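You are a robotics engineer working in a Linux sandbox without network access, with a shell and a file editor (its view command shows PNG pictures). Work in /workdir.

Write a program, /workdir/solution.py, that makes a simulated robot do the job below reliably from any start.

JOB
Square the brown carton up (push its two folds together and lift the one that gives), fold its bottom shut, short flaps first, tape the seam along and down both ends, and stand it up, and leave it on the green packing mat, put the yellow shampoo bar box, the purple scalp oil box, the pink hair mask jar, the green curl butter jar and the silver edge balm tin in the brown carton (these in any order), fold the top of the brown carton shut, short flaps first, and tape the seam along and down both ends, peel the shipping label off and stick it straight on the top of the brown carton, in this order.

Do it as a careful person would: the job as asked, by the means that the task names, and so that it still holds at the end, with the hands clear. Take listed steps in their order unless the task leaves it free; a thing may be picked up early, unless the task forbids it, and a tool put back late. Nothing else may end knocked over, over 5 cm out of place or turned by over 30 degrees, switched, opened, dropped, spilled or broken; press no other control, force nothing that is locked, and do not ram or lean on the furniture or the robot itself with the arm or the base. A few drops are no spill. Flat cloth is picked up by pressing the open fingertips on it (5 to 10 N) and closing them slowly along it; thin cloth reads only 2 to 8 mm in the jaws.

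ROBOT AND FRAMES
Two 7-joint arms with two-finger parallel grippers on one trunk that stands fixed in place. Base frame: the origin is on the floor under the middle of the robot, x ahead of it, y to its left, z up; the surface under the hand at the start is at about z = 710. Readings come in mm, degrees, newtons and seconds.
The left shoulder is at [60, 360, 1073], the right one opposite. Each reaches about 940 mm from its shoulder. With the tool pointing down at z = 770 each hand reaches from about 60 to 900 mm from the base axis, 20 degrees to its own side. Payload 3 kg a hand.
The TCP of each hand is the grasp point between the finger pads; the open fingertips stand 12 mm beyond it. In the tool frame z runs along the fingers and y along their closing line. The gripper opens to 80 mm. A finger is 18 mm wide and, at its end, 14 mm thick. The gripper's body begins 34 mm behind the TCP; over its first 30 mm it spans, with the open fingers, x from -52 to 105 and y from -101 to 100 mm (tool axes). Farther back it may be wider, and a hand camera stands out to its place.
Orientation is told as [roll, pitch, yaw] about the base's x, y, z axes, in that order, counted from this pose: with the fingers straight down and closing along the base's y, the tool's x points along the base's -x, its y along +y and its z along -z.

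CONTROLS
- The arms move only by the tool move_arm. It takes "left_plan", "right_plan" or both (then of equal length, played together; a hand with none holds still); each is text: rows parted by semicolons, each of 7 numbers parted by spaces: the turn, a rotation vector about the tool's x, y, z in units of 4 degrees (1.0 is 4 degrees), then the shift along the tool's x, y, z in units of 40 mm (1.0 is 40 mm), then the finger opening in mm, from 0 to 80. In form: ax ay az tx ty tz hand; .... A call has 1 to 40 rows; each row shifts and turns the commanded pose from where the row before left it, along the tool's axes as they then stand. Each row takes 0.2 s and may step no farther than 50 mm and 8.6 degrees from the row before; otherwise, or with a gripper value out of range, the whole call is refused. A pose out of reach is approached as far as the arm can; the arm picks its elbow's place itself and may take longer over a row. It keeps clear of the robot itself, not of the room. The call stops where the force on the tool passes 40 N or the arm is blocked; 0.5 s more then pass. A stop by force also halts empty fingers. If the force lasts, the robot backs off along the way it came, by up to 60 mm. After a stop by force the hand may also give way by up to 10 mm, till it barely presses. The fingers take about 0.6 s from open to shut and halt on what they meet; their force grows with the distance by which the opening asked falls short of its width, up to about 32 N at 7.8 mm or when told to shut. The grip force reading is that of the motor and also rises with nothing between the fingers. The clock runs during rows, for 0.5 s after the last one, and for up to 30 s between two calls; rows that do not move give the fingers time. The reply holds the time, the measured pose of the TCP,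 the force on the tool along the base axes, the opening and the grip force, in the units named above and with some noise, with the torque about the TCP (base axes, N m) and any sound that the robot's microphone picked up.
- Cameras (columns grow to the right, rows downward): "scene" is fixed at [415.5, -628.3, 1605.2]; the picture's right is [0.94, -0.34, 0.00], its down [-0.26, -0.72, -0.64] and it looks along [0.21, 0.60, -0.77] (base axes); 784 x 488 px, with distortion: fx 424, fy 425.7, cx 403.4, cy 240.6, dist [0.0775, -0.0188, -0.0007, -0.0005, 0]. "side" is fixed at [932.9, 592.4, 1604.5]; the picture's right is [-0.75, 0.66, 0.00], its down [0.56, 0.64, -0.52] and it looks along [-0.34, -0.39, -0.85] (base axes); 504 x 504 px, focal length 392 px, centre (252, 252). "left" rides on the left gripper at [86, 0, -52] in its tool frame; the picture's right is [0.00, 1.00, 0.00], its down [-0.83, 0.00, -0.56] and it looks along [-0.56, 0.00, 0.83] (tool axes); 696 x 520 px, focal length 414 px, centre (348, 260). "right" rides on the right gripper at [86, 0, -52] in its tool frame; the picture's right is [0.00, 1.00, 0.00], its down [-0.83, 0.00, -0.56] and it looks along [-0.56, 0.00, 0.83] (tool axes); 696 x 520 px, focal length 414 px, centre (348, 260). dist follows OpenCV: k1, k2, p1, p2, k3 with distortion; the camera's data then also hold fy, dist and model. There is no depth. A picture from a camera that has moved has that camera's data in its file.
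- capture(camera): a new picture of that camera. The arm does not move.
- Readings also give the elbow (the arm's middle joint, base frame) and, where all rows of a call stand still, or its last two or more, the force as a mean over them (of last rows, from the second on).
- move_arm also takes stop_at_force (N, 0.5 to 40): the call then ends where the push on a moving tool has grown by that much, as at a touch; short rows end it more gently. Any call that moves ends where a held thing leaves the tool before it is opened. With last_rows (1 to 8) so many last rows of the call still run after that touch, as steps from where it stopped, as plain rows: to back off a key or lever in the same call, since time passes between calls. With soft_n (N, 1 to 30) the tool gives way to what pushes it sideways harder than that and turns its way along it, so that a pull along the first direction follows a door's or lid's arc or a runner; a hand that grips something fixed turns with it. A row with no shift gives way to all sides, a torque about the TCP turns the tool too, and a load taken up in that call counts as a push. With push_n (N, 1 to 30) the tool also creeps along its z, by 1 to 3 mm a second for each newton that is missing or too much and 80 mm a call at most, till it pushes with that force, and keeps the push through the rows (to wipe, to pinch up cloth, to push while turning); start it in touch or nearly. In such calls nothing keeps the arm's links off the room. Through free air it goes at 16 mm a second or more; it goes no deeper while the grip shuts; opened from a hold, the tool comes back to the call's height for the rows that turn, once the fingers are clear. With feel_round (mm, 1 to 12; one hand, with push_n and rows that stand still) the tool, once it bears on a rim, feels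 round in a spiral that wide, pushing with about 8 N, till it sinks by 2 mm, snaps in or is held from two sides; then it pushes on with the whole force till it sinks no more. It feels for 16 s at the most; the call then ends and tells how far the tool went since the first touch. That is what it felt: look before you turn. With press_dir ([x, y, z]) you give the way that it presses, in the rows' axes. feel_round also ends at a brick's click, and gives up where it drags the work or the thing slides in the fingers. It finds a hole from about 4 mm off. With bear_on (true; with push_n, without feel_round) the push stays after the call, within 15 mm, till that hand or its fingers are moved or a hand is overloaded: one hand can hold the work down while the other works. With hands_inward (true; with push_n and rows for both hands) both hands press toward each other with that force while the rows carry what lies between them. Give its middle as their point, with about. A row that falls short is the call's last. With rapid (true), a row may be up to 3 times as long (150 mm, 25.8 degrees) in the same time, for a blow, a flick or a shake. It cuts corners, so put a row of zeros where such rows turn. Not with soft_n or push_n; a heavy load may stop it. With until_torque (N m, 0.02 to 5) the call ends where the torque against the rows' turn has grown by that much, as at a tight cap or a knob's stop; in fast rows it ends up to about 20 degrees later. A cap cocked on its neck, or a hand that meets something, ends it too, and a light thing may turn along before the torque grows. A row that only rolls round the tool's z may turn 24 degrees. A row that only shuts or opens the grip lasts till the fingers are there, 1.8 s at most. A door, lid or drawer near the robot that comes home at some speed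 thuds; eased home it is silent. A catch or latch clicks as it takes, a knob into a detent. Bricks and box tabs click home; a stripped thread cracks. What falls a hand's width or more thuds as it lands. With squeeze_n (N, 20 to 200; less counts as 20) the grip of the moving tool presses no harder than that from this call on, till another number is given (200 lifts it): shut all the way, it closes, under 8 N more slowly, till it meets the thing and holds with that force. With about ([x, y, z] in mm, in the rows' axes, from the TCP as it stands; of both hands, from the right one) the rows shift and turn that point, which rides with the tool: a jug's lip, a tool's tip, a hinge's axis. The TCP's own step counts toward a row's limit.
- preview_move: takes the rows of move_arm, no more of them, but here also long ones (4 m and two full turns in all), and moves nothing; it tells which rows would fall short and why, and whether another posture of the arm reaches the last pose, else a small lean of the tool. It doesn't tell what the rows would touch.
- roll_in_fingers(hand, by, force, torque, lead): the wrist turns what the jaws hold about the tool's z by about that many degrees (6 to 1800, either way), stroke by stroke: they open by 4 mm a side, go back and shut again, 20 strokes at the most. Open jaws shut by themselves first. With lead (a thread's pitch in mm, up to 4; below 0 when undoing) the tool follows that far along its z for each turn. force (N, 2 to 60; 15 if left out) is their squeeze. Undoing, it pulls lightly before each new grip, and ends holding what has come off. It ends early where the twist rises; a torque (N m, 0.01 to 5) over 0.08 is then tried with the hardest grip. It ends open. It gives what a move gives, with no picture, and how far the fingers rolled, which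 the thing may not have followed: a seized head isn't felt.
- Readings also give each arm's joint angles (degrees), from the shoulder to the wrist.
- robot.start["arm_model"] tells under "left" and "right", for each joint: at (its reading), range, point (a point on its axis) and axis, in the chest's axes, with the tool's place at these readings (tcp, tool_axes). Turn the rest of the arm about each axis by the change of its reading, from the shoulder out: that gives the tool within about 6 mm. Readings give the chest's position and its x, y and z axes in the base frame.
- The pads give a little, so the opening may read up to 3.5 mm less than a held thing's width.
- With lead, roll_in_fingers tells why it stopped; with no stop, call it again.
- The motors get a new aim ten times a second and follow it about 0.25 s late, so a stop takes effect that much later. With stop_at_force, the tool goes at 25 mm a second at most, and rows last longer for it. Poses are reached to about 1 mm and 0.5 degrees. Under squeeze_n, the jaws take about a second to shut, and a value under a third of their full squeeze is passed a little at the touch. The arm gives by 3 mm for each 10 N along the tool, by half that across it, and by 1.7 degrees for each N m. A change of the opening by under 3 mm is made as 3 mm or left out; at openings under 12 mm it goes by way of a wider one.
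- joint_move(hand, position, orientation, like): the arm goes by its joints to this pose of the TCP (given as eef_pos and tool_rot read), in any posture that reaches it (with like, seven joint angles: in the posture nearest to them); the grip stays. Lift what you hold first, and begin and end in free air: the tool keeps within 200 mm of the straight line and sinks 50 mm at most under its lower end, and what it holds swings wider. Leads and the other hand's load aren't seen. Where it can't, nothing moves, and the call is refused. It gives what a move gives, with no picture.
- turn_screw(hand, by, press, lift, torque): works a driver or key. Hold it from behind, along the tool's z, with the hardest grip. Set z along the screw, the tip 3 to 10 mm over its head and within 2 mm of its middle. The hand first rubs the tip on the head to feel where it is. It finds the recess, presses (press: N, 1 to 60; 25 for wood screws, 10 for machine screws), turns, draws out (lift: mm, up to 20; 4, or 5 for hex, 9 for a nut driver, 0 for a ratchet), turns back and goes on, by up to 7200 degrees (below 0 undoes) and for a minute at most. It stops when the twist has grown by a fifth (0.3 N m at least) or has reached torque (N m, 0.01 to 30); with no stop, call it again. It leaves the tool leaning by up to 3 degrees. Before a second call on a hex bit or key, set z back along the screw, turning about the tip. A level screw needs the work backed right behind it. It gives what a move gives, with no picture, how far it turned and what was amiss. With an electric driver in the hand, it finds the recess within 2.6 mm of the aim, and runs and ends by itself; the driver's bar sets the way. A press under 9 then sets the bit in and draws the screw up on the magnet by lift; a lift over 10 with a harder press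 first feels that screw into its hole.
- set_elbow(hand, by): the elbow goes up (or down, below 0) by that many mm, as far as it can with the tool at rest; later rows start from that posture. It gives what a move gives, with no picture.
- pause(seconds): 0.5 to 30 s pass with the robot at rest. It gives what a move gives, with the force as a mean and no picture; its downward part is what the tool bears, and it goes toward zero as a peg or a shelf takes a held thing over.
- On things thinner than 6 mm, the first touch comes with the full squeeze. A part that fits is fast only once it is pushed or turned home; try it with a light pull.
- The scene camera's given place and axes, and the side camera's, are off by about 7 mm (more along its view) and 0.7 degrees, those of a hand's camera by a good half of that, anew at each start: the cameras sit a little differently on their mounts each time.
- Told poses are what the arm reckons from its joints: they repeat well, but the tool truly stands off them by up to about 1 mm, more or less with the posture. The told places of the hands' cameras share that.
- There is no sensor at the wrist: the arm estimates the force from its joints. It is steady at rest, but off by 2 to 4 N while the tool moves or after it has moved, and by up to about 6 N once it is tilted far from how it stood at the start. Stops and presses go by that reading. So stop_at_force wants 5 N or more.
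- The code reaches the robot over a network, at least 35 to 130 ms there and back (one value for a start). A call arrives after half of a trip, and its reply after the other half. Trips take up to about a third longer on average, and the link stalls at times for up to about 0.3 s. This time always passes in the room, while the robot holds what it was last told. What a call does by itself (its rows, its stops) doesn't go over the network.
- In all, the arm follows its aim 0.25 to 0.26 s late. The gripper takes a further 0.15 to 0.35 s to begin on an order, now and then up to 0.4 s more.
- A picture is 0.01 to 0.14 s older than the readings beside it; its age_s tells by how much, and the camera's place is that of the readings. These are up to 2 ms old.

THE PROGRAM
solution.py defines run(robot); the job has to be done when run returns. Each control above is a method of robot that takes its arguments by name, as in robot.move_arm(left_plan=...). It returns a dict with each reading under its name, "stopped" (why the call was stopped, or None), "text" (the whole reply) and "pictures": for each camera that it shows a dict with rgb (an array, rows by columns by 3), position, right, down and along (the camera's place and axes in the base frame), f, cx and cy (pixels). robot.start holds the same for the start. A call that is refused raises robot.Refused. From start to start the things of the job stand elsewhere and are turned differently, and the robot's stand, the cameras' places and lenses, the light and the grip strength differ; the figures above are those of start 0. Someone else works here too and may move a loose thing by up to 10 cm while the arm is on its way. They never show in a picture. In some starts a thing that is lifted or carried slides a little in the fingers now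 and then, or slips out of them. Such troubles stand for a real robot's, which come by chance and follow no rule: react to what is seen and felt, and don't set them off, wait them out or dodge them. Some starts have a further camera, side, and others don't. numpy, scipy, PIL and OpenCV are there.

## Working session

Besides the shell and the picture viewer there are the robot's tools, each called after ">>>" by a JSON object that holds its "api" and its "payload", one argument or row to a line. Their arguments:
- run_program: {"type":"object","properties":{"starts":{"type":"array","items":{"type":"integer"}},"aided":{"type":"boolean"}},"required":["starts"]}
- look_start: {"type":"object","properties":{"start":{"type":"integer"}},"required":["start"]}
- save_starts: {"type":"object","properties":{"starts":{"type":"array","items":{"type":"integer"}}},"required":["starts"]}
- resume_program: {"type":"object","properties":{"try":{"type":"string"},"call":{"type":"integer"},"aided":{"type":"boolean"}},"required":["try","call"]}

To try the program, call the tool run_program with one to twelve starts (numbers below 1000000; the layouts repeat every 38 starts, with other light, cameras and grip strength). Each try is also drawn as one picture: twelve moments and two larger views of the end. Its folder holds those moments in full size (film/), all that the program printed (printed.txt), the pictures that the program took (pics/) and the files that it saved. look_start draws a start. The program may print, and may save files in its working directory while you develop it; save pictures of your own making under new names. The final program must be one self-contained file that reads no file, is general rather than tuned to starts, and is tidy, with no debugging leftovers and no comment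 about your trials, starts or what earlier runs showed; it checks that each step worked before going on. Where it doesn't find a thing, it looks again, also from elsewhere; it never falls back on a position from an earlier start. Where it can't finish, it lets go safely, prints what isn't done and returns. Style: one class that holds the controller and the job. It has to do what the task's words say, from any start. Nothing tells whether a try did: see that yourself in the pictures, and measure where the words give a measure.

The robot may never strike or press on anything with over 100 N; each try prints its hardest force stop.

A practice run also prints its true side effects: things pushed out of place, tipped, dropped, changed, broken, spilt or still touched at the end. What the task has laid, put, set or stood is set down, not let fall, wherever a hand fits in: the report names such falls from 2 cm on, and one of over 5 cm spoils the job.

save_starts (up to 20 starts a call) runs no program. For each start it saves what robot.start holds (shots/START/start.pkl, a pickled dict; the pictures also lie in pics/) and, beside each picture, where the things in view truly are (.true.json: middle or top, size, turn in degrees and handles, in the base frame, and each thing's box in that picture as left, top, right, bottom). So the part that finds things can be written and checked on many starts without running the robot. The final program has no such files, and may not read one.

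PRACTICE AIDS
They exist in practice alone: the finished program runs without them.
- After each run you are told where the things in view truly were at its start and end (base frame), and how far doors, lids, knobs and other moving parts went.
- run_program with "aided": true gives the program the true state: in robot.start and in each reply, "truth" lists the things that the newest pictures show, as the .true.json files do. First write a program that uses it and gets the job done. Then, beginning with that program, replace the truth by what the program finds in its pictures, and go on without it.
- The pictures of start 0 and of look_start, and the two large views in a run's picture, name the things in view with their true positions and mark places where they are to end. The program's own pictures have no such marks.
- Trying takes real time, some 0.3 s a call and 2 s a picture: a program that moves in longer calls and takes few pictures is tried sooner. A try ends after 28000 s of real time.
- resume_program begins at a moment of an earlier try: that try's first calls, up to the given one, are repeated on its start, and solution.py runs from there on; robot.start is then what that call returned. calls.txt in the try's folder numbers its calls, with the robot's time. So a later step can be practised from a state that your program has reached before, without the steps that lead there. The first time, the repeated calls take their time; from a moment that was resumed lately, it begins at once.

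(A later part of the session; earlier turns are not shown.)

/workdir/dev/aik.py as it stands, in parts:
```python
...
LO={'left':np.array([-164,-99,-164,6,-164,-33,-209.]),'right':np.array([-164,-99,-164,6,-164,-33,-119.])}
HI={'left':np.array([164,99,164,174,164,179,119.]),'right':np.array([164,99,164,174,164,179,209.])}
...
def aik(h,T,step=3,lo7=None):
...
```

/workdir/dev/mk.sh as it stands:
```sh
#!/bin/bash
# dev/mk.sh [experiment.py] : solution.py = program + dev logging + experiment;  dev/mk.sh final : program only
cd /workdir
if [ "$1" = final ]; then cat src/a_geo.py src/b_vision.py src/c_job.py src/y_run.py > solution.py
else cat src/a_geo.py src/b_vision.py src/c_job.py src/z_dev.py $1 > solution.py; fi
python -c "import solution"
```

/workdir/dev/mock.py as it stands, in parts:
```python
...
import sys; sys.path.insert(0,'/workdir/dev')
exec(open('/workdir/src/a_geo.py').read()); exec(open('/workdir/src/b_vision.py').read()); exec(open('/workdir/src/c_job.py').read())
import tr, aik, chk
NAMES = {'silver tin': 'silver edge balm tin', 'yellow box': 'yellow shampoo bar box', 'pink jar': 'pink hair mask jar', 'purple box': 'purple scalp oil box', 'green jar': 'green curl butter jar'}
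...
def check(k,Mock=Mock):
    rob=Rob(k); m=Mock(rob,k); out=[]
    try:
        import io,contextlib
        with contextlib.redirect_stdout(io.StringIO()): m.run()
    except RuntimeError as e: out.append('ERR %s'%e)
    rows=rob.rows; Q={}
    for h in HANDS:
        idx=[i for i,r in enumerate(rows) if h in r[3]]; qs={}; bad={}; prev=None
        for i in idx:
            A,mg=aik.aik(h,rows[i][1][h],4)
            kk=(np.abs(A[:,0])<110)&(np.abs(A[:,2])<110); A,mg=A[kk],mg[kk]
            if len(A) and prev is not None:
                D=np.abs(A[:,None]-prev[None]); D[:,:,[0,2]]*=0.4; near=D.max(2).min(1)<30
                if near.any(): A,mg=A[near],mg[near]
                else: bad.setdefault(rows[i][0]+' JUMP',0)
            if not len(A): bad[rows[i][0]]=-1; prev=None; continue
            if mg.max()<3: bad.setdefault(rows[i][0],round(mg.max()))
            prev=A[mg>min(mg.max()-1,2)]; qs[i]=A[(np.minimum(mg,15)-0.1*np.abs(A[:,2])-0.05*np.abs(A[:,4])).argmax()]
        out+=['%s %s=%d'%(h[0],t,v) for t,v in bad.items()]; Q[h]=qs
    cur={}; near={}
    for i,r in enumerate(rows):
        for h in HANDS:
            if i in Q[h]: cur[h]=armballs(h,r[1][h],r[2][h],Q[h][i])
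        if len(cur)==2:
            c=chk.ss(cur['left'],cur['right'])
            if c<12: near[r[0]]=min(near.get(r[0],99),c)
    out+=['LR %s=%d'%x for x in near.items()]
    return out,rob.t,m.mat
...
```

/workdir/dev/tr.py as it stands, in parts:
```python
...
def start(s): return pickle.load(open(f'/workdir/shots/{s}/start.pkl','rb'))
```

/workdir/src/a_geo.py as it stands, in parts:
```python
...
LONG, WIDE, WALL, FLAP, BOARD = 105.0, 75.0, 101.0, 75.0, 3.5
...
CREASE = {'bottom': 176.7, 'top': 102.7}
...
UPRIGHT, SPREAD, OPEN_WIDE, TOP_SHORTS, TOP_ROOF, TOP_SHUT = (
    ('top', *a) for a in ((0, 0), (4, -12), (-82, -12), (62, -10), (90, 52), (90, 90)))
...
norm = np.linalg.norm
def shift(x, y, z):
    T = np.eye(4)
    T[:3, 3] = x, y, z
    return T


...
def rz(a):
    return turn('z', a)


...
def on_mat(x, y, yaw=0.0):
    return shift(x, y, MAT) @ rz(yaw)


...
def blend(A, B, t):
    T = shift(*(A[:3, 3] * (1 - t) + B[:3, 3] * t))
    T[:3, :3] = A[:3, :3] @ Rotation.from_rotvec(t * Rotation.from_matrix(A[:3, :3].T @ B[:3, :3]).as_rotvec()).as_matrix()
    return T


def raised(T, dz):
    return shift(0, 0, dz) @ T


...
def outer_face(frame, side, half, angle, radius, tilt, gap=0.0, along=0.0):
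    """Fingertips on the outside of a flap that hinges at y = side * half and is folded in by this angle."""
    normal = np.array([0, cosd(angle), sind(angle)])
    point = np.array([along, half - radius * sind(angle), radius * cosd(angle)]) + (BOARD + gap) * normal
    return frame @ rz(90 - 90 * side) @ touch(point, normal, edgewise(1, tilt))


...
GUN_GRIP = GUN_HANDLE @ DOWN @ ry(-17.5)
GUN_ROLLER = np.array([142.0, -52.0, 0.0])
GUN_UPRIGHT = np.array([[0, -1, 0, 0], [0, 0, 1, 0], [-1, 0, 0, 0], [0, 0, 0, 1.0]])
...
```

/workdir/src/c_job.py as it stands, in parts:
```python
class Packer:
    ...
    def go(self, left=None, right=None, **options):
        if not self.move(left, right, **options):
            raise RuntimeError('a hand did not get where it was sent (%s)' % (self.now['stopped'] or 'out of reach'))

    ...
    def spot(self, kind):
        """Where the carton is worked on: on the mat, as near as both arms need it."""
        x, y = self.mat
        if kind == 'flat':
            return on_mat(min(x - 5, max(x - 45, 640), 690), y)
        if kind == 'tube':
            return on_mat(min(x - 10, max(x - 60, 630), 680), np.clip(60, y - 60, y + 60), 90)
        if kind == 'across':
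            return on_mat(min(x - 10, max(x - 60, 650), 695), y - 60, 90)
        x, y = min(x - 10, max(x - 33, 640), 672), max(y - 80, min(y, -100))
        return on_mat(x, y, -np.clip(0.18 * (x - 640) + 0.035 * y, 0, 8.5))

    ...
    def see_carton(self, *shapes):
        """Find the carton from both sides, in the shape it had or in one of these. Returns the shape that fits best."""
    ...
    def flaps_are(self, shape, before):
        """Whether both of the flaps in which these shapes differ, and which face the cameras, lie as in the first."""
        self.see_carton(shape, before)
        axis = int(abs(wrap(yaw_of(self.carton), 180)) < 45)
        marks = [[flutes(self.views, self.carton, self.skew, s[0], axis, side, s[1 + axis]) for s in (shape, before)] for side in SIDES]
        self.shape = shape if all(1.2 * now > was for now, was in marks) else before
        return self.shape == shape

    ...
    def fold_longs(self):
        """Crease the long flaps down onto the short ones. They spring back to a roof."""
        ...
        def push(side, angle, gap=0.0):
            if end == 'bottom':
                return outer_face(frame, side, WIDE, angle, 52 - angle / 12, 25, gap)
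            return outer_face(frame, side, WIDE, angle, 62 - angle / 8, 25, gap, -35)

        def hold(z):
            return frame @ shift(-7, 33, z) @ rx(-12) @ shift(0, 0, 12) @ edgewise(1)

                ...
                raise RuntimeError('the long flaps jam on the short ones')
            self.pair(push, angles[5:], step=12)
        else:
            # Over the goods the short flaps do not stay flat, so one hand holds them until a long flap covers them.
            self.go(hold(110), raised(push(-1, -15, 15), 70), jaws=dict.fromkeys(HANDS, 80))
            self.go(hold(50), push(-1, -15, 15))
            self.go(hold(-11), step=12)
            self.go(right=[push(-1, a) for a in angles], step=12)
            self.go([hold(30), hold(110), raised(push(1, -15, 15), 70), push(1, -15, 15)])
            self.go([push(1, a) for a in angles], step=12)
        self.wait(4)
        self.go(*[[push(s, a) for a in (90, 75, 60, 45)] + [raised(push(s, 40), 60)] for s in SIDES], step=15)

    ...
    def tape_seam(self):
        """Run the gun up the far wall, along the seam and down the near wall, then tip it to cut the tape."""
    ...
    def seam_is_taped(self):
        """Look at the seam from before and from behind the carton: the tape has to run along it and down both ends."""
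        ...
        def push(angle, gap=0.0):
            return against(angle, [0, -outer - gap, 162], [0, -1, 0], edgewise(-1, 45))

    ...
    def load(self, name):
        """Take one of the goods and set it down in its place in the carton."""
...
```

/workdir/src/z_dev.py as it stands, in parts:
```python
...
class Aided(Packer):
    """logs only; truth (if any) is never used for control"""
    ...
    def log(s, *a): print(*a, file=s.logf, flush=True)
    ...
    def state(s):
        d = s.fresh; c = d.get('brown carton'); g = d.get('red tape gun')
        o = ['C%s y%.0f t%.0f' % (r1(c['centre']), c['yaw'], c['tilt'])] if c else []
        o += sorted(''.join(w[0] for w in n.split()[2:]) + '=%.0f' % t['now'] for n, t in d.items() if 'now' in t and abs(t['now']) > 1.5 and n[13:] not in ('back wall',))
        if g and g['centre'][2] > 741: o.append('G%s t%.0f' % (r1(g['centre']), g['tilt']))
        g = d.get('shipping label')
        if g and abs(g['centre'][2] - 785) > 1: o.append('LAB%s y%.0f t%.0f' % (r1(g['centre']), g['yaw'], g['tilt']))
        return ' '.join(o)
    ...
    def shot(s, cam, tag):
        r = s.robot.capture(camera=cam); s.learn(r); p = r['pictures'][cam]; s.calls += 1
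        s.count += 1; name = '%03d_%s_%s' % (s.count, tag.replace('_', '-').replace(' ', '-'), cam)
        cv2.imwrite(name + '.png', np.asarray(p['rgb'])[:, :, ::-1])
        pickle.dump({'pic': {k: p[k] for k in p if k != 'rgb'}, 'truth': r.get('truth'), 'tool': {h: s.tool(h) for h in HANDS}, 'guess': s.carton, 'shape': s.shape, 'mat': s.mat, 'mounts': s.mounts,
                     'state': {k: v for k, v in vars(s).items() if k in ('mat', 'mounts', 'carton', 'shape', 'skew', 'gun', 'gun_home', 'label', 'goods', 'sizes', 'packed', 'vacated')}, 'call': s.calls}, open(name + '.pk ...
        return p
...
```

```bash
cd /workdir && cp -r src v/src_0425 && python - <<'E'
import re
p='src/c_job.py'; s=open(p).read()
s=s.replace("return outer_face(frame, side, WIDE, angle, 62 - angle / 8, 25, gap, -35)","return outer_face(frame, side, WIDE, angle, 62 - angle / 8, 35, gap, -35)")
s=s.replace("self.go([hold(30), hold(110), raised(push(1, -15, 15), 70), push(1, -15, 15)])","self.go([shift(0, 10, 0) @ hold(30), shift(0, 30, 0) @ hold(110), raised(push(1, -15, 15), 70), push(1, -15, 15)])")
s=s.replace("""        x, y = min(x - 10, max(x - 33, 640), 672), max(y - 80, min(y, -100))
        return on_mat(x, y, -np.clip(0.18 * (x - 640) + 0.035 * y, 0, 8.5))""","""        x, y = min(x, max(x - 33, 640), 672), max(y - 80, min(y, -60))
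        return on_mat(x, y, -8)""")
open(p,'w').write(s)
E
sed -i 's/if mg.max()<3: bad/if mg.max()<MARGIN: bad/; s/^import tr, aik, chk/import tr, aik, chk, os\nMARGIN=float(os.environ.get("M",3))/' dev/mock.py
time M=9 python dev/mock.py 0 1 2 4 6 7 8 9 11 15 23 29; ls runs/073_start21/*.pkl | sed -n 26,34p;  ls runs/073_start12/*.pkl | tail -14; grep -n "LOOK\|#32[0-9] \|#33[0-9] " runs/073_start12/log.txt | tail -20 | cut -c1-120
```

```text
t 677.3999999999994
LR fold_longs:493 0(5) 1(5) 2(5) 4(5) 6(5) 7(5) 8(5) 9(5) 11(5) 15(5) 23(5) 29(5)
LR fold_longs:503 0(5) 1(5) 2(5) 4(5) 6(5) 7(5) 8(5) 9(5) 11(5) 15(5) 23(5) 29(5)
r tape_seam:603 1(9) 2(7) 8(-1) 9(9) 11(9) 23(8)
r tape_seam:604 1(6) 2(6) 8(1) 9(8) 11(6) 23(3)
r tape_seam:607 2(8) 8(5) 23(7)
r see_carton:249<label_is_on JUMP 2(0) 8(0)
r tape_seam:613 8(9) 23(9)
r tape_seam:615 8(7) 23(8)
l pinch_longs:441<carry 29(9)
runs/073_start21/026_see-carton_right.pkl
runs/073_start21/027_see-carton_left.pkl
runs/073_start21/028_see-carton_right.pkl
runs/073_start21/029_seek_right.pkl
runs/073_start21/030_seek_right.pkl
runs/073_start21/031_see-carton_left.pkl
runs/073_start21/032_see-carton_right.pkl
runs/073_start21/033_seam-is-taped_right.pkl
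runs/073_start21/034_seam-is-taped_right.pkl
runs/073_start12/068_see-carton_right.pkl
runs/073_start12/069_see-carton_left.pkl
runs/073_start12/070_see-carton_right.pkl
runs/073_start12/071_see-carton_left.pkl
runs/073_start12/072_see-carton_right.pkl
runs/073_start12/073_see-carton_left.pkl
runs/073_start12/074_see-carton_right.pkl
runs/073_start12/075_see-carton_left.pkl
runs/073_start12/076_see-carton_right.pkl
runs/073_start12/077_see-carton_left.pkl
runs/073_start12/078_see-carton_right.pkl
runs/073_start12/079_see-carton_left.pkl
runs/073_start12/080_see-carton_right.pkl
runs/073_start12/081_end_scene.pkl
295: 645 #323 raise_shorts:1458  [605,126,810] F[-2,1,0] M0.14 o80.0 | [589,-239,812] F[-1,-3,1] M-0.14 o80.0 C[522,-51,
296: 650 #324 raise_shorts:1459  [601,19,866] F[-1,3,2] M0.06 o80.0 | [593,-131,867] F[-1,0,2] M-0.11 o79.8 C[522,-51,76
297: 653 #325 raise_shorts:1460  [601,19,866] F[-1,2,2] M0.01 o80.0 | [593,-131,867] F[-1,0,1] M-0.16 o79.8 C[522,-51,76
298: 657 #326 raise_shorts:1461  [605,112,964] F[-1,0,-1] M-0.02 o80.0 | [591,-223,965] F[1,1,1] M0.01 o79.8 C[522,-51,7
299: 658 #327 step_back:802      [606,112,988] F[-2,0,1] M-0.17 o80.0 | [592,-223,990] F[-1,0,0] M-0.04 o79.8 C[522,-51,
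300: 660 #328 step_back:803      [569,178,1029] F[0,0,0] M0.16 o80.0 | [569,-291,1031] F[1,0,0] M0.12 o79.8 C[522,-51,76
301:LOOK 70 ('top', 4, -12) [599,-51] 85.7 skew -0 off [1,6] -2 C[522,-51,764] y86 t90 btf=-11 ftf=-13 ltf=8 lw=87 rtf=8
302: 664 #331 fold_shorts:1050   [636,132,944] F[0,0,2] M0.13 o80.0 | [607,-236,946] F[1,0,1] M0.05 o79.8 C[522,-51,764]
303: 665 #332 fold_shorts:1051   [635,132,855] F[-1,-2,2] M0.03 o80.0 | [606,-237,856] F[0,-1,1] M0.04 o79.8 C[522,-51,7
304: 669 #333 fold_shorts:1052   [630,54,811] F[0,2,7] M0.18 o79.8 | [612,-166,793] F[0,2,4] M-0.12 o80.0 C[522,-51,764]
305: 685 #334 fold_shorts:1053   [630,54,811] F[0,1,7] M0.21 o79.8 | [612,-166,793] F[0,2,4] M-0.13 o80.0 C[522,-51,764]
306: 688 #335 fold_shorts:1054   [632,89,854] F[0,0,0] M-0.03 o80.0 | [610,-194,856] F[-1,0,1] M-0.12 o79.8 C[522,-50,76
307: 689 #336 fold_shorts:1055   [632,89,934] F[-1,0,0] M0.05 o80.0 | [609,-193,936] F[-1,0,1] M-0.07 o79.8 C[522,-50,76
308: 690 #337 step_back:802      [633,89,989] F[-1,1,0] M0.05 o80.0 | [610,-193,990] F[0,0,0] M-0.12 o79.8 C[522,-50,764
309: 694 #338 step_back:803      [570,184,1028] F[-2,0,0] M-0.27 o80.0 | [570,-286,1030] F[1,0,1] M0.11 o79.8 C[522,-50,
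310:LOOK 72 ('top', 62, -10) [598,-51] 85.2 skew -0 off [0,0] -0 C[522,-50,764] y86 t90 btf=-11 ftf=-14 ltf=74 lw=87 rtf
322:LOOK 74 ('top', 62, -10) [602,-73] 1.7 skew -2 off [2,1] 2 C[606,-151,764] y-180 t90 btf=-8 ftf=-8 ltf=74 rtf=48
338:LOOK 76 ('top', 62, -10) [587,-67] 5.2 skew -2 off [-14,6] 4 C[596,-144,764] y-176 t90 btf=-8 ftf=47 ltf=89 rtf=84
353:LOOK 78 ('top', 62, -10) [588,-66] 5.5 skew -2 off [1,0] 0 C[597,-144,764] y-176 t90 btf=-8 ftf=50 ltf=89 rtf=85
366:LOOK 80 ('top', 62, -10) [588,-65] 6.5 skew -2 off [0,2] 1 C[599,-142,764] y-175 t90 btf=-8 ftf=51 ltf=89 rtf=85
real	0m45.556s
user	0m45.572s
sys	0m0.091s
```

```bash
cd /workdir && sed -i 's/x, y = min(x, max(x - 33, 640), 672), max/x, y = min(x - 10, max(x - 33, 640), 672), max/' src/c_job.py && (M=7 python dev/mock.py 2 4 6 8 23 1 11 | grep -v "^LR" ) ; sed -n 322,337p runs/073_start12/log.txt | cut -c1-250; grep -h "fold_longs:111[6-9]\|fold_longs:112" runs/073_start{2,3,5,9,27}/log.txt | cut -c1-120 | awk 'NR%9>2' | head -40
```

```text
t 723.3999999999995
r tape_seam:603 2(6) 8(-1) 23(6) 1(6) 11(6)
r tape_seam:604 2(5) 8(1) 23(3) 1(6) 11(6)
r tape_seam:607 2(7) 8(5) 23(6)
r tape_seam:613 8(6)
r tape_seam:615 8(6)
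LOOK 74 ('top', 62, -10) [602,-73] 1.7 skew -2 off [2,1] 2 C[606,-151,764] y-180 t90 btf=-8 ftf=-8 ltf=74 rtf=48
 714 #351 fold_longs:1116    [595,-38,935] F[0,0,1] M0.0 o80.0 | [640,-193,949] F[0,-1,1] M-0.14 o80.0 C[606,-151,764] y-180 t90 btf=-8 ftf=-8 ltf=74 lw=87 rtf=48 rw=87 
 715 #352 fold_longs:1117    [594,-39,875] F[0,0,2] M-0.1 o80.0 | [640,-193,879] F[0,1,0] M0.16 o80.0 C[606,-151,764] y-180 t90 bbf=90 btf=-8 ftf=-8 ltf=74 rtf=50 rw=87 
MOVED yellow shampoo bar box [536,-65,734] [520,-66,734] 0
MOVED pink hair mask jar [607,-64,736] [591,-61,736] 0
MOVED silver edge balm tin [668,-65,733] [653,-58,733] 0
 717 #353 fold_longs:1118    [594,-38,816] F[1,1,4] M-0.02 o79.8 | [640,-193,879] F[1,1,0] M0.09 o80.0 C[596,-148,764] y-176 t90 bbf=90 btf=-8 ftf=-8 ltf=103 lw=87 rtf=99 
MOVED pink hair mask jar [591,-61,736] [592,-56,736] 0
 720 #354 fold_longs:1119    [595,-37,816] F[-1,4,5] M-0.03 o79.8 | [636,-93,831] F[1,0,11] M0.05 o79.8 C[596,-143,764] y-176 t90 bbf=90 btf=-6 ftf=91 ltf=104 lw=87 rtf=99 
 721 #355 fold_longs:1120    [594,-39,826] F[-1,0,2] M-0.01 o80.0 | [636,-93,831] F[1,0,12] M0.04 o79.8 C[596,-143,764] y-176 t90 bbf=90 btf=-8 ftf=90 ltf=90 lw=87 rtf=90 left hand out of reach, approached as far as the arm can: row 1 (row 1: the arm
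      q [26,37,10,106,8,30,-61] [23,33,-1,111,44,36,-107]
TROUBLE a hand did not get where it was sent (out of reach) [('fold_longs', 1120)]
 722 #356 draw_clear:775     [594,-38,826] F[-1,0,1] M-0.01 o80.0 | [636,-93,831] F[1,0,12] M0.04 o79.8 C[596,-143,764] y-176 t90 bbf=90 btf=-8 ftf=90 ltf=90 lw=87 rtf=90 
 724 #357 draw_clear:776     [594,-32,855] F[-1,0,0] M0.03 o80.0 | [636,-106,853] F[0,1,2] M0.17 o80.0 C[596,-144,764] y-176 t90 bbf=90 btf=-8 ftf=60 ltf=89 lw=87 rtf=86 
 725 #358 draw_clear:777     [594,-32,990] F[-1,1,-1] M0.01 o80.0 | [637,-106,989] F[0,0,0] M0.2 o80.0 C[596,-144,764] y-176 t90 btf=-8 ftf=47 ltf=89 lw=87 rtf=84 rw=87 
 727 #359 step_back:803      [571,162,1030] F[0,-1,0] M-0.04 o80.0 | [573,-307,1030] F[1,2,0] M0.16 o80.0 C[596,-144,764] y-176 t90 btf=-8 ftf=47 ltf=89 rtf=84 
 667 #355 fold_longs:1116    [589,58,935] F[1,-2,-1] M0.1 o79.8 | [638,-96,948] F[0,0,0] M0.03 o79.4 C[601,-52,764] y-18
 668 #356 fold_longs:1117    [590,59,876] F[2,-2,0] M0.34 o79.8 | [638,-95,878] F[1,0,-1] M0.25 o79.4 C[601,-52,764] y-1
 670 #357 fold_longs:1118    [590,59,817] F[2,-2,6] M0.31 o79.8 | [637,-95,879] F[1,0,0] M0.25 o79.4 C[601,-52,764] y-18
 674 #358 fold_longs:1119    [590,60,817] F[2,1,6] M0.13 o79.4 | [636,6,831] F[-1,0,10] M0.25 o79.4 C[606,-44,764] y-177
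 677 #359 fold_longs:1120    [558,144,877] F[3,-2,2] M0.29 o79.8 | [636,6,831] F[1,-1,9] M0.3 o79.4 C[606,-44,764] y-177
 681 #360 fold_longs:1121    [563,44,831] F[0,-2,13] M0.34 o79.4 | [635,6,831] F[1,-1,9] M0.31 o79.4 C[607,-44,764] y-17
 152 #76 fold_longs:1123    [606,88,995] F[-1,0,0] M-0.04 o79.4 | [605,-30,996] F[1,0,-1] M-0.08 o80.2 C[597,-47,838] y-
 606 #306 fold_longs:1116    [599,62,937] F[0,0,0] M0.06 o79.8 | [644,-94,947] F[1,0,0] M0.18 o80.2 C[609,-51,764] y-179
 607 #307 fold_longs:1117    [600,62,878] F[0,1,2] M0.14 o79.8 | [645,-94,877] F[2,-1,0] M0.27 o80.2 C[609,-51,764] y-17
 609 #308 fold_longs:1118    [600,62,817] F[0,2,4] M0.12 o80.2 | [645,-94,877] F[1,0,0] M0.18 o80.2 C[600,-49,764] y-176
 614 #309 fold_longs:1119    [600,63,818] F[0,4,4] M0.04 o79.8 | [643,6,831] F[0,-3,15] M0.32 o80.2 C[601,-41,764] y-175
 617 #310 fold_longs:1120    [568,148,880] F[0,1,1] M0.02 o79.8 | [643,6,831] F[-1,-2,13] M0.17 o80.2 C[601,-41,764] y-1
 149 #75 fold_longs:1122    [637,4,904] F[-1,2,7] M-0.1 o79.8 | [639,-53,905] F[1,-1,8] M0.09 o79.8 C[638,-99,838] y0 t9
 152 #76 fold_longs:1123    [636,36,996] F[0,0,2] M-0.07 o80.1 | [638,-84,996] F[1,0,-2] M0.12 o79.8 C[637,-99,838] y0 t
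 588 #301 fold_longs:1116    [630,14,936] F[-1,0,-1] M-0.04 o80.1 | [679,-139,948] F[1,0,-1] M0.13 o80.1 C[645,-99,764] 
 590 #302 fold_longs:1117    [630,13,877] F[0,0,0] M0.01 o80.1 | [680,-140,879] F[0,1,0] M0.17 o80.1 C[645,-99,764] y-17
 591 #303 fold_longs:1118    [630,14,817] F[-1,-1,3] M0.21 o80.1 | [680,-139,879] F[0,1,0] M0.11 o80.1 C[645,-99,764] y-
 595 #304 fold_longs:1119    [630,15,817] F[0,1,4] M0.06 o79.8 | [676,-39,831] F[0,-2,9] M0.15 o79.8 C[649,-89,764] y-17
 608 #308 fold_longs:1123    [602,32,928] F[2,-1,0] M0.24 o80.1 | [677,-70,927] F[1,-1,-3] M0.14 o80.1 C[649,-89,764] y-
 148 #78 fold_longs:1122    [640,54,905] F[-2,3,10] M0.15 o79.5 | [639,-3,906] F[-1,-3,12] M0.17 o79.5 C[636,-49,838] y-
 150 #79 fold_longs:1123    [640,86,996] F[-2,0,2] M0.1 o79.5 | [637,-34,994] F[0,-1,-1] M0.17 o79.5 C[635,-52,838] y-1 
 590 #300 fold_longs:1116    [632,58,936] F[-2,-2,0] M0.02 o79.9 | [674,-99,949] F[-1,-1,1] M0.22 o79.9 C[643,-52,764] y
 592 #301 fold_longs:1117    [633,59,876] F[-1,-1,2] M0.11 o79.9 | [674,-98,880] F[-1,0,1] M0.09 o79.9 C[643,-52,764] y1
 593 #302 fold_longs:1118    [632,58,816] F[-3,0,4] M0.19 o79.9 | [674,-98,880] F[-1,0,1] M0.1 o79.9 C[643,-52,764] y-18
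 608 #306 fold_longs:1122    [605,44,831] F[-3,-1,16] M0.33 o79.9 | [676,2,832] F[0,-2,10] M0.03 o79.9 C[646,-48,764] y-
 610 #307 fold_longs:1123    [604,76,927] F[-1,-2,1] M0.2 o79.9 | [674,-30,928] F[-1,2,-1] M-0.05 o79.9 C[646,-48,764] y
 143 #73 fold_longs:1122    [639,105,904] F[3,3,6] M0.33 o79.6 | [633,48,906] F[-2,-3,11] M-0.15 o80.0 C[629,0,838] y-3 
 146 #74 fold_longs:1123    [640,137,995] F[0,2,0] M0.23 o80.0 | [630,18,995] F[1,0,-1] M0.01 o80.0 C[629,0,838] y-3 t90
 660 #345 fold_longs:1116    [635,111,936] F[-2,1,2] M0.02 o80.0 | [668,-50,946] F[-2,1,1] M-0.14 o80.0 C[640,-2,764] y1
 662 #346 fold_longs:1117    [634,110,876] F[2,1,0] M0.47 o80.0 | [668,-48,877] F[-1,0,1] M-0.19 o80.0 C[640,-2,764] y17
 673 #350 fold_longs:1121    [607,97,830] F[0,2,10] M0.42 o80.0 | [674,52,832] F[-2,-4,16] M0.28 o80.0 C[634,11,764] y-1
 678 #351 fold_longs:1122    [607,97,830] F[0,2,10] M0.41 o80.0 | [674,52,832] F[-2,-4,16] M0.29 o80.0 C[635,11,764] y-1
 680 #352 fold_longs:1123    [608,130,927] F[3,3,0] M0.4 o80.0 | [672,19,926] F[-3,-1,0] M-0.06 o80.0 C[634,11,764] y-17
```

```bash
cd /workdir && grep -o "row 1 (row 1: the arm.*" runs/073_start12/log.txt | head -1; cat dev/aik.py | head -70
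```

```text
row 1 (row 1: the arm would meet the other arm; short by 29.0 mm and 0.0 degrees)
import numpy as np
LO={'left':np.array([-164,-99,-164,6,-164,-33,-209.]),'right':np.array([-164,-99,-164,6,-164,-33,-119.])}
HI={'left':np.array([164,99,164,174,164,179,119.]),'right':np.array([164,99,164,174,164,179,209.])}
SH={'left':np.array([60,360,1073.2]),'right':np.array([60,-360,1073.2])}
def dot(a,b): return (a*b).sum(-1)
def ang(a,b,n): return np.degrees(np.arctan2(dot(np.cross(a,b),n),dot(a,b)))
def aik(h,T,step=3,lo7=None):
    q7=np.arange(LO[h][6],HI[h][6],step); c,s=np.cos(np.radians(q7))[:,None],np.sin(np.radians(q7))[:,None]
    x,y,z=T[:3,0],T[:3,1],T[:3,2]
    e=-c*x-s*y; a6=-s*x+c*y
    W=T[:3,3]-207*z-88*e; d=SH[h]-W; L=np.linalg.norm(d,axis=1); d=d/L[:,None]
    A,B=326.6,392.8
    with np.errstate(invalid='ignore'):
        gam=np.arccos((B*B+L*L-A*A)/(2*B*L))+np.arctan2(82.5,384)
        q4=np.pi-np.arccos((A*A+B*B-L*L)/(2*A*B))+np.arctan2(82.5,384)+np.arctan2(82.5,316)
        p,r=-d@z,-dot(d,e); base=np.arctan2(r,p); off=np.arccos(np.cos(gam)/np.hypot(p,r))
    out=[]
    for sg in (1,-1):
        q6=(base+sg*off+np.pi/2)%(2*np.pi)-np.pi/2
        f=np.cos(q6)[:,None]*z+np.sin(q6)[:,None]*e
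        a4=np.cross(f,d); a4/=np.linalg.norm(a4,axis=1)[:,None]
        q5=ang(a4,a6,-f)
        u=np.cos(q4)[:,None]*f-np.sin(q4)[:,None]*np.cross(a4,f)
        for s2 in (1,-1):
            q2=s2*np.arccos(u[:,2]); q1=-np.arctan2(s2*u[:,1],s2*u[:,0])
            a2=np.c_[np.sin(q1),np.cos(q1),0*q1]
            out.append(np.c_[np.degrees(q1),np.degrees(q2),ang(a2,a4,-u),np.degrees(q4),q5,np.degrees(q6),q7])
    Q=np.vstack(out); Q=Q[~np.isnan(Q).any(1)]
    lo=LO[h].copy(); lo[3]=27
    m=np.minimum(Q-lo,HI[h]-Q).min(1)
    return Q[m>0],m[m>0]
def best(h,path,jump=30,ok=None):
    """max-min joint margin over continuous branches; returns margin, q list"""
    prev=None; hist=[]
    for T in path:
        Q,m=aik(h,T)
        k=(np.abs(Q[:,0])<100)&(np.abs(Q[:,2])<110) if len(Q) else np.zeros(0,bool)
        if ok is not None and len(Q): k&=ok(Q)
        Q,m=Q[k],m[k]
        if not len(Q): return -1-len(hist),None
        if prev is None: sc=m; arg=None
        else:
            D=np.abs(Q[:,None]-prev[0][None]); D[:,:,[0,2]]*=0.6; D=D.max(2)
            S=np.where(D<jump,np.minimum(prev[1][None],m[:,None])-D*1e-3+1e-3*(prev[1][None]+m[:,None]),-99)
            arg=S.argmax(1); sc=S.max(1)
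            if sc.max()<-5: return -1-len(hist),None
        prev=(Q,sc); hist.append((Q,arg))
    i=prev[1].argmax(); val=prev[1][i]; qs=[]
    for Q,arg in hist[::-1]:
        qs.append(Q[i]); i=arg[i] if arg is not None else 0
    return val,np.array(qs[::-1])
def rd(h,q): return q*np.array([-1,1,-1,1,-1,1,-1]) if h=='right' else q
```

```bash
cd /workdir && cat > dev/k_tape.py <<'E'
import sys; sys.path.insert(0,'/workdir/dev')
exec(open('/workdir/src/a_geo.py').read())
import aik
def paths(x,y,yaw,end):
    seam=on_mat(x,y,yaw)@shift(0,0,CREASE[end])@rz(180)
    gun=lambda u,z,lean=0: seam@shift(u,0,z)@GUN_UPRIGHT@rz(lean)@shift(*-GUN_ROLLER)@GUN_GRIP
    return [gun(-135,-40),gun(-125,-45),gun(-122,18)],[gun(115,8,50),gun(124,2,62),gun(126,-6,78),gun(114,-6,78),gun(109,-38,78),gun(113,-40,48)]
def mg(T):
    Q,m=aik.aik('right',T,2); k=(np.abs(Q[:,0])<100)&(np.abs(Q[:,2])<110)
    if not k.any(): return -1,0
    i=m[k].argmax(); q=Q[k][i]; lo=aik.LO['right'].copy(); lo[3]=27
    return m[k][i],np.minimum(q-lo,aik.HI['right']-q).argmin()+1
for x in (600,640,672,690):
  for y in (-100,-75,-60,-45,-25,25,75):
    o=''
    for yaw in (6,0,-4,-8):
        r=[[min(mg(T) for T in p) for p in paths(x,y,yaw,e)] for e in ('bottom','top')]
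        o+=' | far %2d(q%d) near %2d(q%d)'%(*min(r[0][0],r[1][0]),*min(r[0][1],r[1][1]))
    print(x,'%4d'%y,o)
E
python dev/k_tape.py
```

```text
600 -100  | far 47(q4) near 10(q4) | far 51(q2) near 10(q4) | far 54(q7) near 10(q4) | far 55(q2) near  9(q4)
600  -75  | far 45(q2) near  9(q4) | far 51(q2) near 11(q2) | far 54(q7) near 11(q4) | far 54(q7) near 10(q5)
600  -60  | far 45(q4) near 11(q2) | far 51(q2) near 12(q4) | far 53(q2) near 11(q4) | far 54(q7) near 10(q4)
600  -45  | far 43(q4) near 12(q4) | far 50(q2) near 13(q4) | far 51(q2) near 12(q4) | far 54(q7) near 10(q5)
600  -25  | far 42(q4) near 14(q4) | far 49(q2) near 14(q4) | far 51(q2) near 12(q4) | far 54(q7) near  7(q5)
600   25  | far 37(q4) near 18(q4) | far 45(q4) near 16(q4) | far 49(q2) near  9(q5) | far 51(q2) near  0(q5)
600   75  | far 30(q4) near 21(q4) | far 39(q2) near 11(q5) | far 44(q4) near  3(q5) | far 48(q7) near -1(q0)
640 -100  | far 31(q4) near 10(q4) | far 40(q4) near 13(q4) | far 45(q4) near 14(q4) | far 49(q2) near 14(q4)
640  -75  | far 30(q2) near 10(q4) | far 39(q4) near 15(q4) | far 44(q2) near 16(q4) | far 49(q4) near 14(q5)
640  -60  | far 28(q4) near 13(q2) | far 38(q4) near 16(q4) | far 43(q4) near 16(q4) | far 48(q4) near 15(q4)
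640  -45  | far 27(q4) near 15(q4) | far 37(q4) near 17(q4) | far 42(q4) near 17(q4) | far 46(q2) near 14(q5)
640  -25  | far 25(q4) near 17(q2) | far 35(q4) near 19(q4) | far 41(q4) near 17(q4) | far 46(q4) near 12(q5)
640   25  | far 15(q4) near 22(q4) | far 30(q4) near 20(q4) | far 36(q4) near 14(q5) | far 41(q4) near  6(q5)
640   75  | far -1(q0) near 26(q4) | far 21(q2) near 16(q5) | far 29(q4) near  8(q5) | far 36(q4) near  1(q5)
672 -100  | far -1(q0) near 12(q6) | far 25(q2) near 16(q2) | far 33(q4) near 18(q4) | far 39(q2) near 18(q4)
672  -75  | far -1(q0) near 14(q2) | far 24(q4) near 19(q4) | far 31(q2) near 19(q4) | far 37(q4) near 18(q5)
672  -60  | far -1(q0) near 15(q2) | far 22(q4) near 20(q4) | far 30(q4) near 20(q4) | far 36(q2) near 18(q4)
672  -45  | far -1(q0) near 18(q4) | far 21(q4) near 21(q4) | far 29(q2) near 21(q4) | far 36(q4) near 18(q4)
672  -25  | far -1(q0) near 20(q4) | far 18(q4) near 22(q4) | far 27(q4) near 21(q4) | far 34(q2) near 15(q5)
672   25  | far -1(q0) near 25(q4) | far -1(q0) near 24(q4) | far 21(q2) near 17(q5) | far 29(q4) near  9(q5)
672   75  | far -1(q0) near 30(q4) | far -1(q0) near 19(q5) | far -1(q0) near 11(q5) | far 20(q4) near  4(q5)
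690 -100  | far -1(q0) near 12(q4) | far  9(q4) near 18(q4) | far 23(q4) near 20(q4) | far 31(q4) near 20(q4)
690  -75  | far -1(q0) near 14(q4) | far -1(q0) near 20(q2) | far 21(q2) near 21(q4) | far 30(q4) near 21(q4)
690  -60  | far -1(q0) near 17(q4) | far -1(q0) near 22(q4) | far 20(q4) near 23(q4) | far 29(q4) near 21(q4)
690  -45  | far -1(q0) near 19(q4) | far -1(q0) near 23(q4) | far 18(q4) near 23(q4) | far 27(q4) near 20(q4)
690  -25  | far -1(q0) near 22(q4) | far -1(q0) near 24(q4) | far 15(q4) near 23(q4) | far 26(q4) near 17(q5)
690   25  | far -1(q0) near 27(q4) | far -1(q0) near 27(q5) | far -1(q0) near 19(q5) | far 19(q4) near 11(q5)
690   75  | far -1(q0) near 32(q2) | far -1(q0) near 22(q5) | far -1(q0) near 13(q5) | far -1(q0) near  5(q5)
```

```bash
cd /workdir && python - <<'E'
p='src/c_job.py'; s=open(p).read()
s=s.replace("""        x, y = min(x - 10, max(x - 33, 640), 672), max(y - 80, min(y, -60))
        return on_mat(x, y, -8)""","""        x, y = min(x + 10, max(x - 33, 640), 672), max(y - 80, min(y - 20, -60))
        return on_mat(x, y, -np.clip(0.18 * (x - 640) + 0.035 * y, 0, 8.5))""")
open(p,'w').write(s)
E
cat > dev/res.py <<'E'

def restore(b, pkl):
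    d = pickle.load(open(pkl, 'rb')); vars(b).update(d['state']); b.calls = d['call']; b.mat_views = [None] * 16; b.count = 100
    return b
E
cat > dev/x1.py <<'E'
class X(Aided):
    def go(s, left=None, right=None, **o):
        f = sys._getframe(1)
        if f.f_code.co_name == 'roll' and -100 < f.f_locals['way'][-1][0] < 100 and f.f_locals['way'][-1][1] < 12:
            for T in right:
                A = s.aim['right']; n = max(1, int(norm(A[:3, 3] - T[:3, 3]) / 30))
                for i in range(n):
                    super().go(right=blend(A, T, (i + 1) / n), **o); s.shot('scene', 'roll'); s.log('    ', s.count, s.state())
        else: super().go(left, right, **o)
def run(robot):
    if robot.start['time_s'] < 400:
        b = restore(X(robot), '/workdir/runs/073_start21/028_see-carton_right.pkl'); b.see_carton(); b.tape_seam(); print(b.seam_is_taped())
    else:
        b = restore(Aided(robot), '/workdir/runs/073_start12/074_see-carton_right.pkl'); b.fold_longs(); print(b.flaps_are(TOP_ROOF, TOP_SHORTS))
E
cat dev/res.py dev/x1.py > dev/_x.py; dev/mk.sh dev/_x.py; python -c "
import pickle
for f in ('073_start21/028_see-carton_right','073_start12/074_see-carton_right'): print(pickle.load(open('runs/%s.pkl'%f,'rb'))['call'])"; sed -n 122,126p runs/073_start21/calls.txt | cut -c1-100; M=7 python dev/mock.py 2 4 6 8 15 | grep -v "^LR"
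```

```text
124
350
122 263.7 s move_arm
123 263.8 s capture
124 263.8 s capture
125 267.3 s move_arm
126 267.4 s capture
t 688.7999999999995
```

>>> {"api": "resume_program", "payload": {
  "try": "073_start21",
  "call": 124,
  "aided": true
}}

```text
start 21: the program ran to its end; ended at 377 s after 76 calls; force stops 2, the hardest at 40 N; side effects: none; picture: runs/074_start21/film.png
truly, at the start (base frame, mm): green packing mat top [610.0, -45.0, 712.0], turned -90.0 degrees; yellow shampoo bar box middle [631.0, 221.0, 725.0], turned 26.0 degrees; brown carton inside top [567.0, -130.0, 790.0], turned 179.0 degrees; purple scalp oil box middle [730.0, 212.0, 727.0], turned 70.0 degrees; pink hair mask jar middle [493.0, 267.0, 731.0], turned 27.0 degrees; green curl butter jar middle [720.0, 328.0, 731.0], turned -12.0 degrees; silver edge balm tin middle [366.0, 50.0, 724.0], turned -100.0 degrees; shipping label middle [622.0, -507.0, 785.0], turned -92.0 degrees; brown carton left top flap middle [595.0, -259.0, 720.0], turned to 0.0 degrees (shut 90.0, open 0.0); red tape gun middle [668.0, -351.0, 739.0], turned 0.0 degrees; brown carton left wall middle [596.0, -174.0, 720.0], turned to 2.0 degrees (shut 90.0, open 0.0); brown carton front top flap middle [565.0, -263.0, 714.0], turned to 0.0 degrees (shut 90.0, open 0.0); brown carton left bottom flap middle [597.0, -90.0, 720.0], turned to 0.0 degrees (shut 90.0, open 0.0); brown carton front bottom flap middle [567.0, -85.0, 714.0], turned to 0.0 degrees (shut 90.0, open 0.0); brown carton back top flap middle [415.0, -261.0, 723.0], turned to 0.0 degrees (shut 90.0, open 0.0); brown carton back wall middle [416.0, -172.0, 723.0], turned to 178.0 degrees (shut 90.0, open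 0.0)
truly, at the end (base frame, mm): brown carton middle [599.0, -181.0, 838.0], turned 1.0 degrees; green packing mat top [610.0, -45.0, 712.0], turned -90.0 degrees; yellow shampoo bar box middle [657.0, 257.0, 725.0], turned 54.0 degrees; brown carton inside top [598.0, -105.0, 883.0], turned 1.0 degrees; purple scalp oil box middle [755.0, 227.0, 727.0], turned 88.0 degrees; pink hair mask jar middle [493.0, 267.0, 731.0], turned 27.0 degrees; green curl butter jar middle [720.0, 328.0, 731.0], turned -12.0 degrees; silver edge balm tin middle [388.0, 100.0, 724.0], turned -38.0 degrees; shipping label middle [622.0, -507.0, 785.0], turned -92.0 degrees; brown carton front bottom flap middle [598.0, -143.0, 889.0], turned to 90.2 degrees (shut 90.0, open 0.0); brown carton back bottom flap middle [604.0, -66.0, 889.0], turned to 90.3 degrees (shut 90.0, open 0.0); brown carton back wall middle [604.0, -28.0, 838.0], turned to 92.6 degrees (shut 90.0, open 0.0); brown carton left bottom flap middle [532.0, -107.0, 885.0], turned to 90.2 degrees (shut 90.0, open 0.0); brown carton right bottom flap middle [670.0, -102.0, 885.0], turned to 90.0 degrees (shut 90.0, open 0.0); brown carton left wall middle [494.0, -105.0, 838.0], turned to 87.4 degrees (shut 90.0, open 0.0); red tape gun middle [667.0, -360.0, 739.0], turned 1.0 degrees
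truly, parts that move: brown carton left top flap turns from 90 (shut) to 0 (open) degrees: 0 at the start, 0 to 0.4 on the way, 0.2 at the end; brown carton left wall turns from 90 (shut) to 0 (open) degrees: 2 at the start, 2 to 135 on the way, 87.4 at the end; brown carton front top flap turns from 90 (shut) to 0 (open) degrees: 0 at the start, -0.1 to 2.8 on the way, 0.9 at the end; brown carton left bottom flap turns from 90 (shut) to 0 (open) degrees: 0 at the start, -0.1 to 152.7 on the way, 90.2 at the end; brown carton front bottom flap turns from 90 (shut) to 0 (open) degrees: 0 at the start, -1.3 to 90.3 on the way, 90.2 at the end; brown carton back top flap turns from 90 (shut) to 0 (open) degrees: 0 at the start, -1.5 to 2.1 on the way, 1.9 at the end; brown carton back wall turns from 90 (shut) to 0 (open) degrees: 178 at the start, 45 to 178 on the way, 92.6 at the end; brown carton right top flap turns from 90 (shut) to 0 (open) degrees: -0 at the start, -1.1 to -0 on the way, -0 at the end
True
```

>>> {"api": "resume_program", "payload": {
  "try": "073_start12",
  "call": 350,
  "aided": true
}}

```text
start 12: the program crashed; ended at 717 s after 1 calls; force stops 1, the hardest at 40 N; side effects: none; picture: runs/075_start12/film.png
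truly, at the start (base frame, mm): green packing mat top [610.0, 5.0, 712.0], turned -90.0 degrees; yellow shampoo bar box middle [598.0, 275.0, 725.0], turned 0.0 degrees; brown carton inside top [533.0, 48.0, 790.0], turned -149.0 degrees; purple scalp oil box middle [824.0, 301.0, 727.0], turned -111.0 degrees; pink hair mask jar middle [724.0, 407.0, 731.0], turned 0.0 degrees; green curl butter jar middle [489.0, 456.0, 731.0], turned 120.0 degrees; silver edge balm tin middle [341.0, 174.0, 724.0], turned -152.0 degrees; shipping label middle [594.0, -446.0, 785.0], turned -98.0 degrees; brown carton back top flap middle [473.0, -143.0, 723.0], turned to 0.0 degrees (shut 90.0, open 0.0); brown carton back wall middle [427.0, -67.0, 723.0], turned to 178.0 degrees (shut 90.0, open 0.0); brown carton right top flap middle [445.0, -155.0, 716.0], turned to -0.0 degrees (shut 90.0, open 0.0); brown carton front top flap middle [601.0, -66.0, 714.0], turned to 0.0 degrees (shut 90.0, open 0.0); brown carton right wall middle [401.0, -83.0, 716.0], turned to 2.0 degrees (shut 90.0, open 0.0); brown carton left top flap middle [625.0, -47.0, 720.0], turned to 0.0 degrees (shut 90.0, open 0.0); brown carton left wall middle [581.0, 26.0, 720.0], turned to 2.0 degrees (shut 90.0, open 0.0); brown carton back bottom flap middle [381.0, 9.0, 723.0], turned to 0.0 degrees (shut 90.0, open 0.0)
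truly, at the end (base frame, mm): brown carton middle [606.0, -151.0, 764.0], turned -180.0 degrees; green packing mat top [610.0, 5.0, 712.0], turned -90.0 degrees; yellow shampoo bar box middle [536.0, -65.0, 734.0], turned 90.0 degrees; brown carton inside top [606.0, -74.0, 720.0], turned -180.0 degrees; purple scalp oil box middle [610.0, -68.0, 774.0], turned -89.0 degrees; pink hair mask jar middle [607.0, -64.0, 736.0], turned 91.0 degrees; green curl butter jar middle [543.0, -66.0, 770.0], turned 25.0 degrees; silver edge balm tin middle [668.0, -65.0, 733.0], turned -62.0 degrees; shipping label middle [594.0, -446.0, 785.0], turned -98.0 degrees; brown carton back top flap middle [599.0, 8.0, 853.0], turned to -8.2 degrees (shut 90.0, open 0.0); brown carton front top flap middle [606.0, -156.0, 853.0], turned to -8.1 degrees (shut 90.0, open 0.0); brown carton right top flap middle [524.0, -74.0, 836.0], turned to 48.5 degrees (shut 90.0, open 0.0); brown carton left top flap middle [673.0, -75.0, 822.0], turned to 74.3 degrees (shut 90.0, open 0.0); brown carton back wall middle [599.0, 3.0, 764.0], turned to 92.6 degrees (shut 90.0, open 0.0); brown carton right wall middle [496.0, -75.0, 764.0], turned to 87.4 degrees (shut 90.0, open 0.0); brown carton left wall middle [709.0, -73.0, 764.0], turned to 87.4 degrees (shut 90.0, open 0.0)
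truly, parts that move: brown carton back top flap turns from 90 (shut) to 0 (open) degrees: 0 at the start, -33.4 to 2.4 on the way, -8.2 at the end; brown carton back wall turns from 90 (shut) to 0 (open) degrees: 178 at the start, 45 to 178 on the way, 92.6 at the end; brown carton right top flap turns from 90 (shut) to 0 (open) degrees: -0 at the start, -140.7 to 104.3 on the way, 48.5 at the end; brown carton front top flap turns from 90 (shut) to 0 (open) degrees: 0 at the start, -34.3 to 1.5 on the way, -8.1 at the end; brown carton right wall turns from 90 (shut) to 0 (open) degrees: 2 at the start, 2 to 135 on the way, 87.4 at the end; brown carton left top flap turns from 90 (shut) to 0 (open) degrees: 0 at the start, -141.5 to 130.2 on the way, 74.3 at the end; brown carton left wall turns from 90 (shut) to 0 (open) degrees: 2 at the start, 2 to 135 on the way, 87.4 at the end; brown carton back bottom flap turns from 90 (shut) to 0 (open) degrees: 0 at the start, -1.5 to 90.4 on the way, 90 at the end
Traceback (most recent call last):
  File "solution.py", line 1658, in run
    b = restore(Aided(robot), '/workdir/runs/073_start12/074_see-carton_right.pkl'); b.fold_longs(); print(b.flaps_are(TOP_ROOF, TOP_SHORTS))
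                                                                                     ~~~~~~~~~~~~^^
  File "solution.py", line 1116, in fold_longs
    self.go(hold(110), raised(push(-1, -15, 15), 70), jaws=dict.fromkeys(HANDS, 80))
    ~~~~~~~^^^^^^^^^^^^^^^^^^^^^^^^^^^^^^^^^^^^^^^^^^^^^^^^^^^^^^^^^^^^^^^^^^^^^^^^^
  File "solution.py", line 706, in go
    raise RuntimeError('a hand did not get where it was sent (%s)' % (self.now['stopped'] or 'out of reach'))
RuntimeError: a hand did not get where it was sent (stopped in row 13 (right hand): the force on the tool passed its limit at 40 N (the readings are from after the stop); the commanded pose is now the measured one)
```

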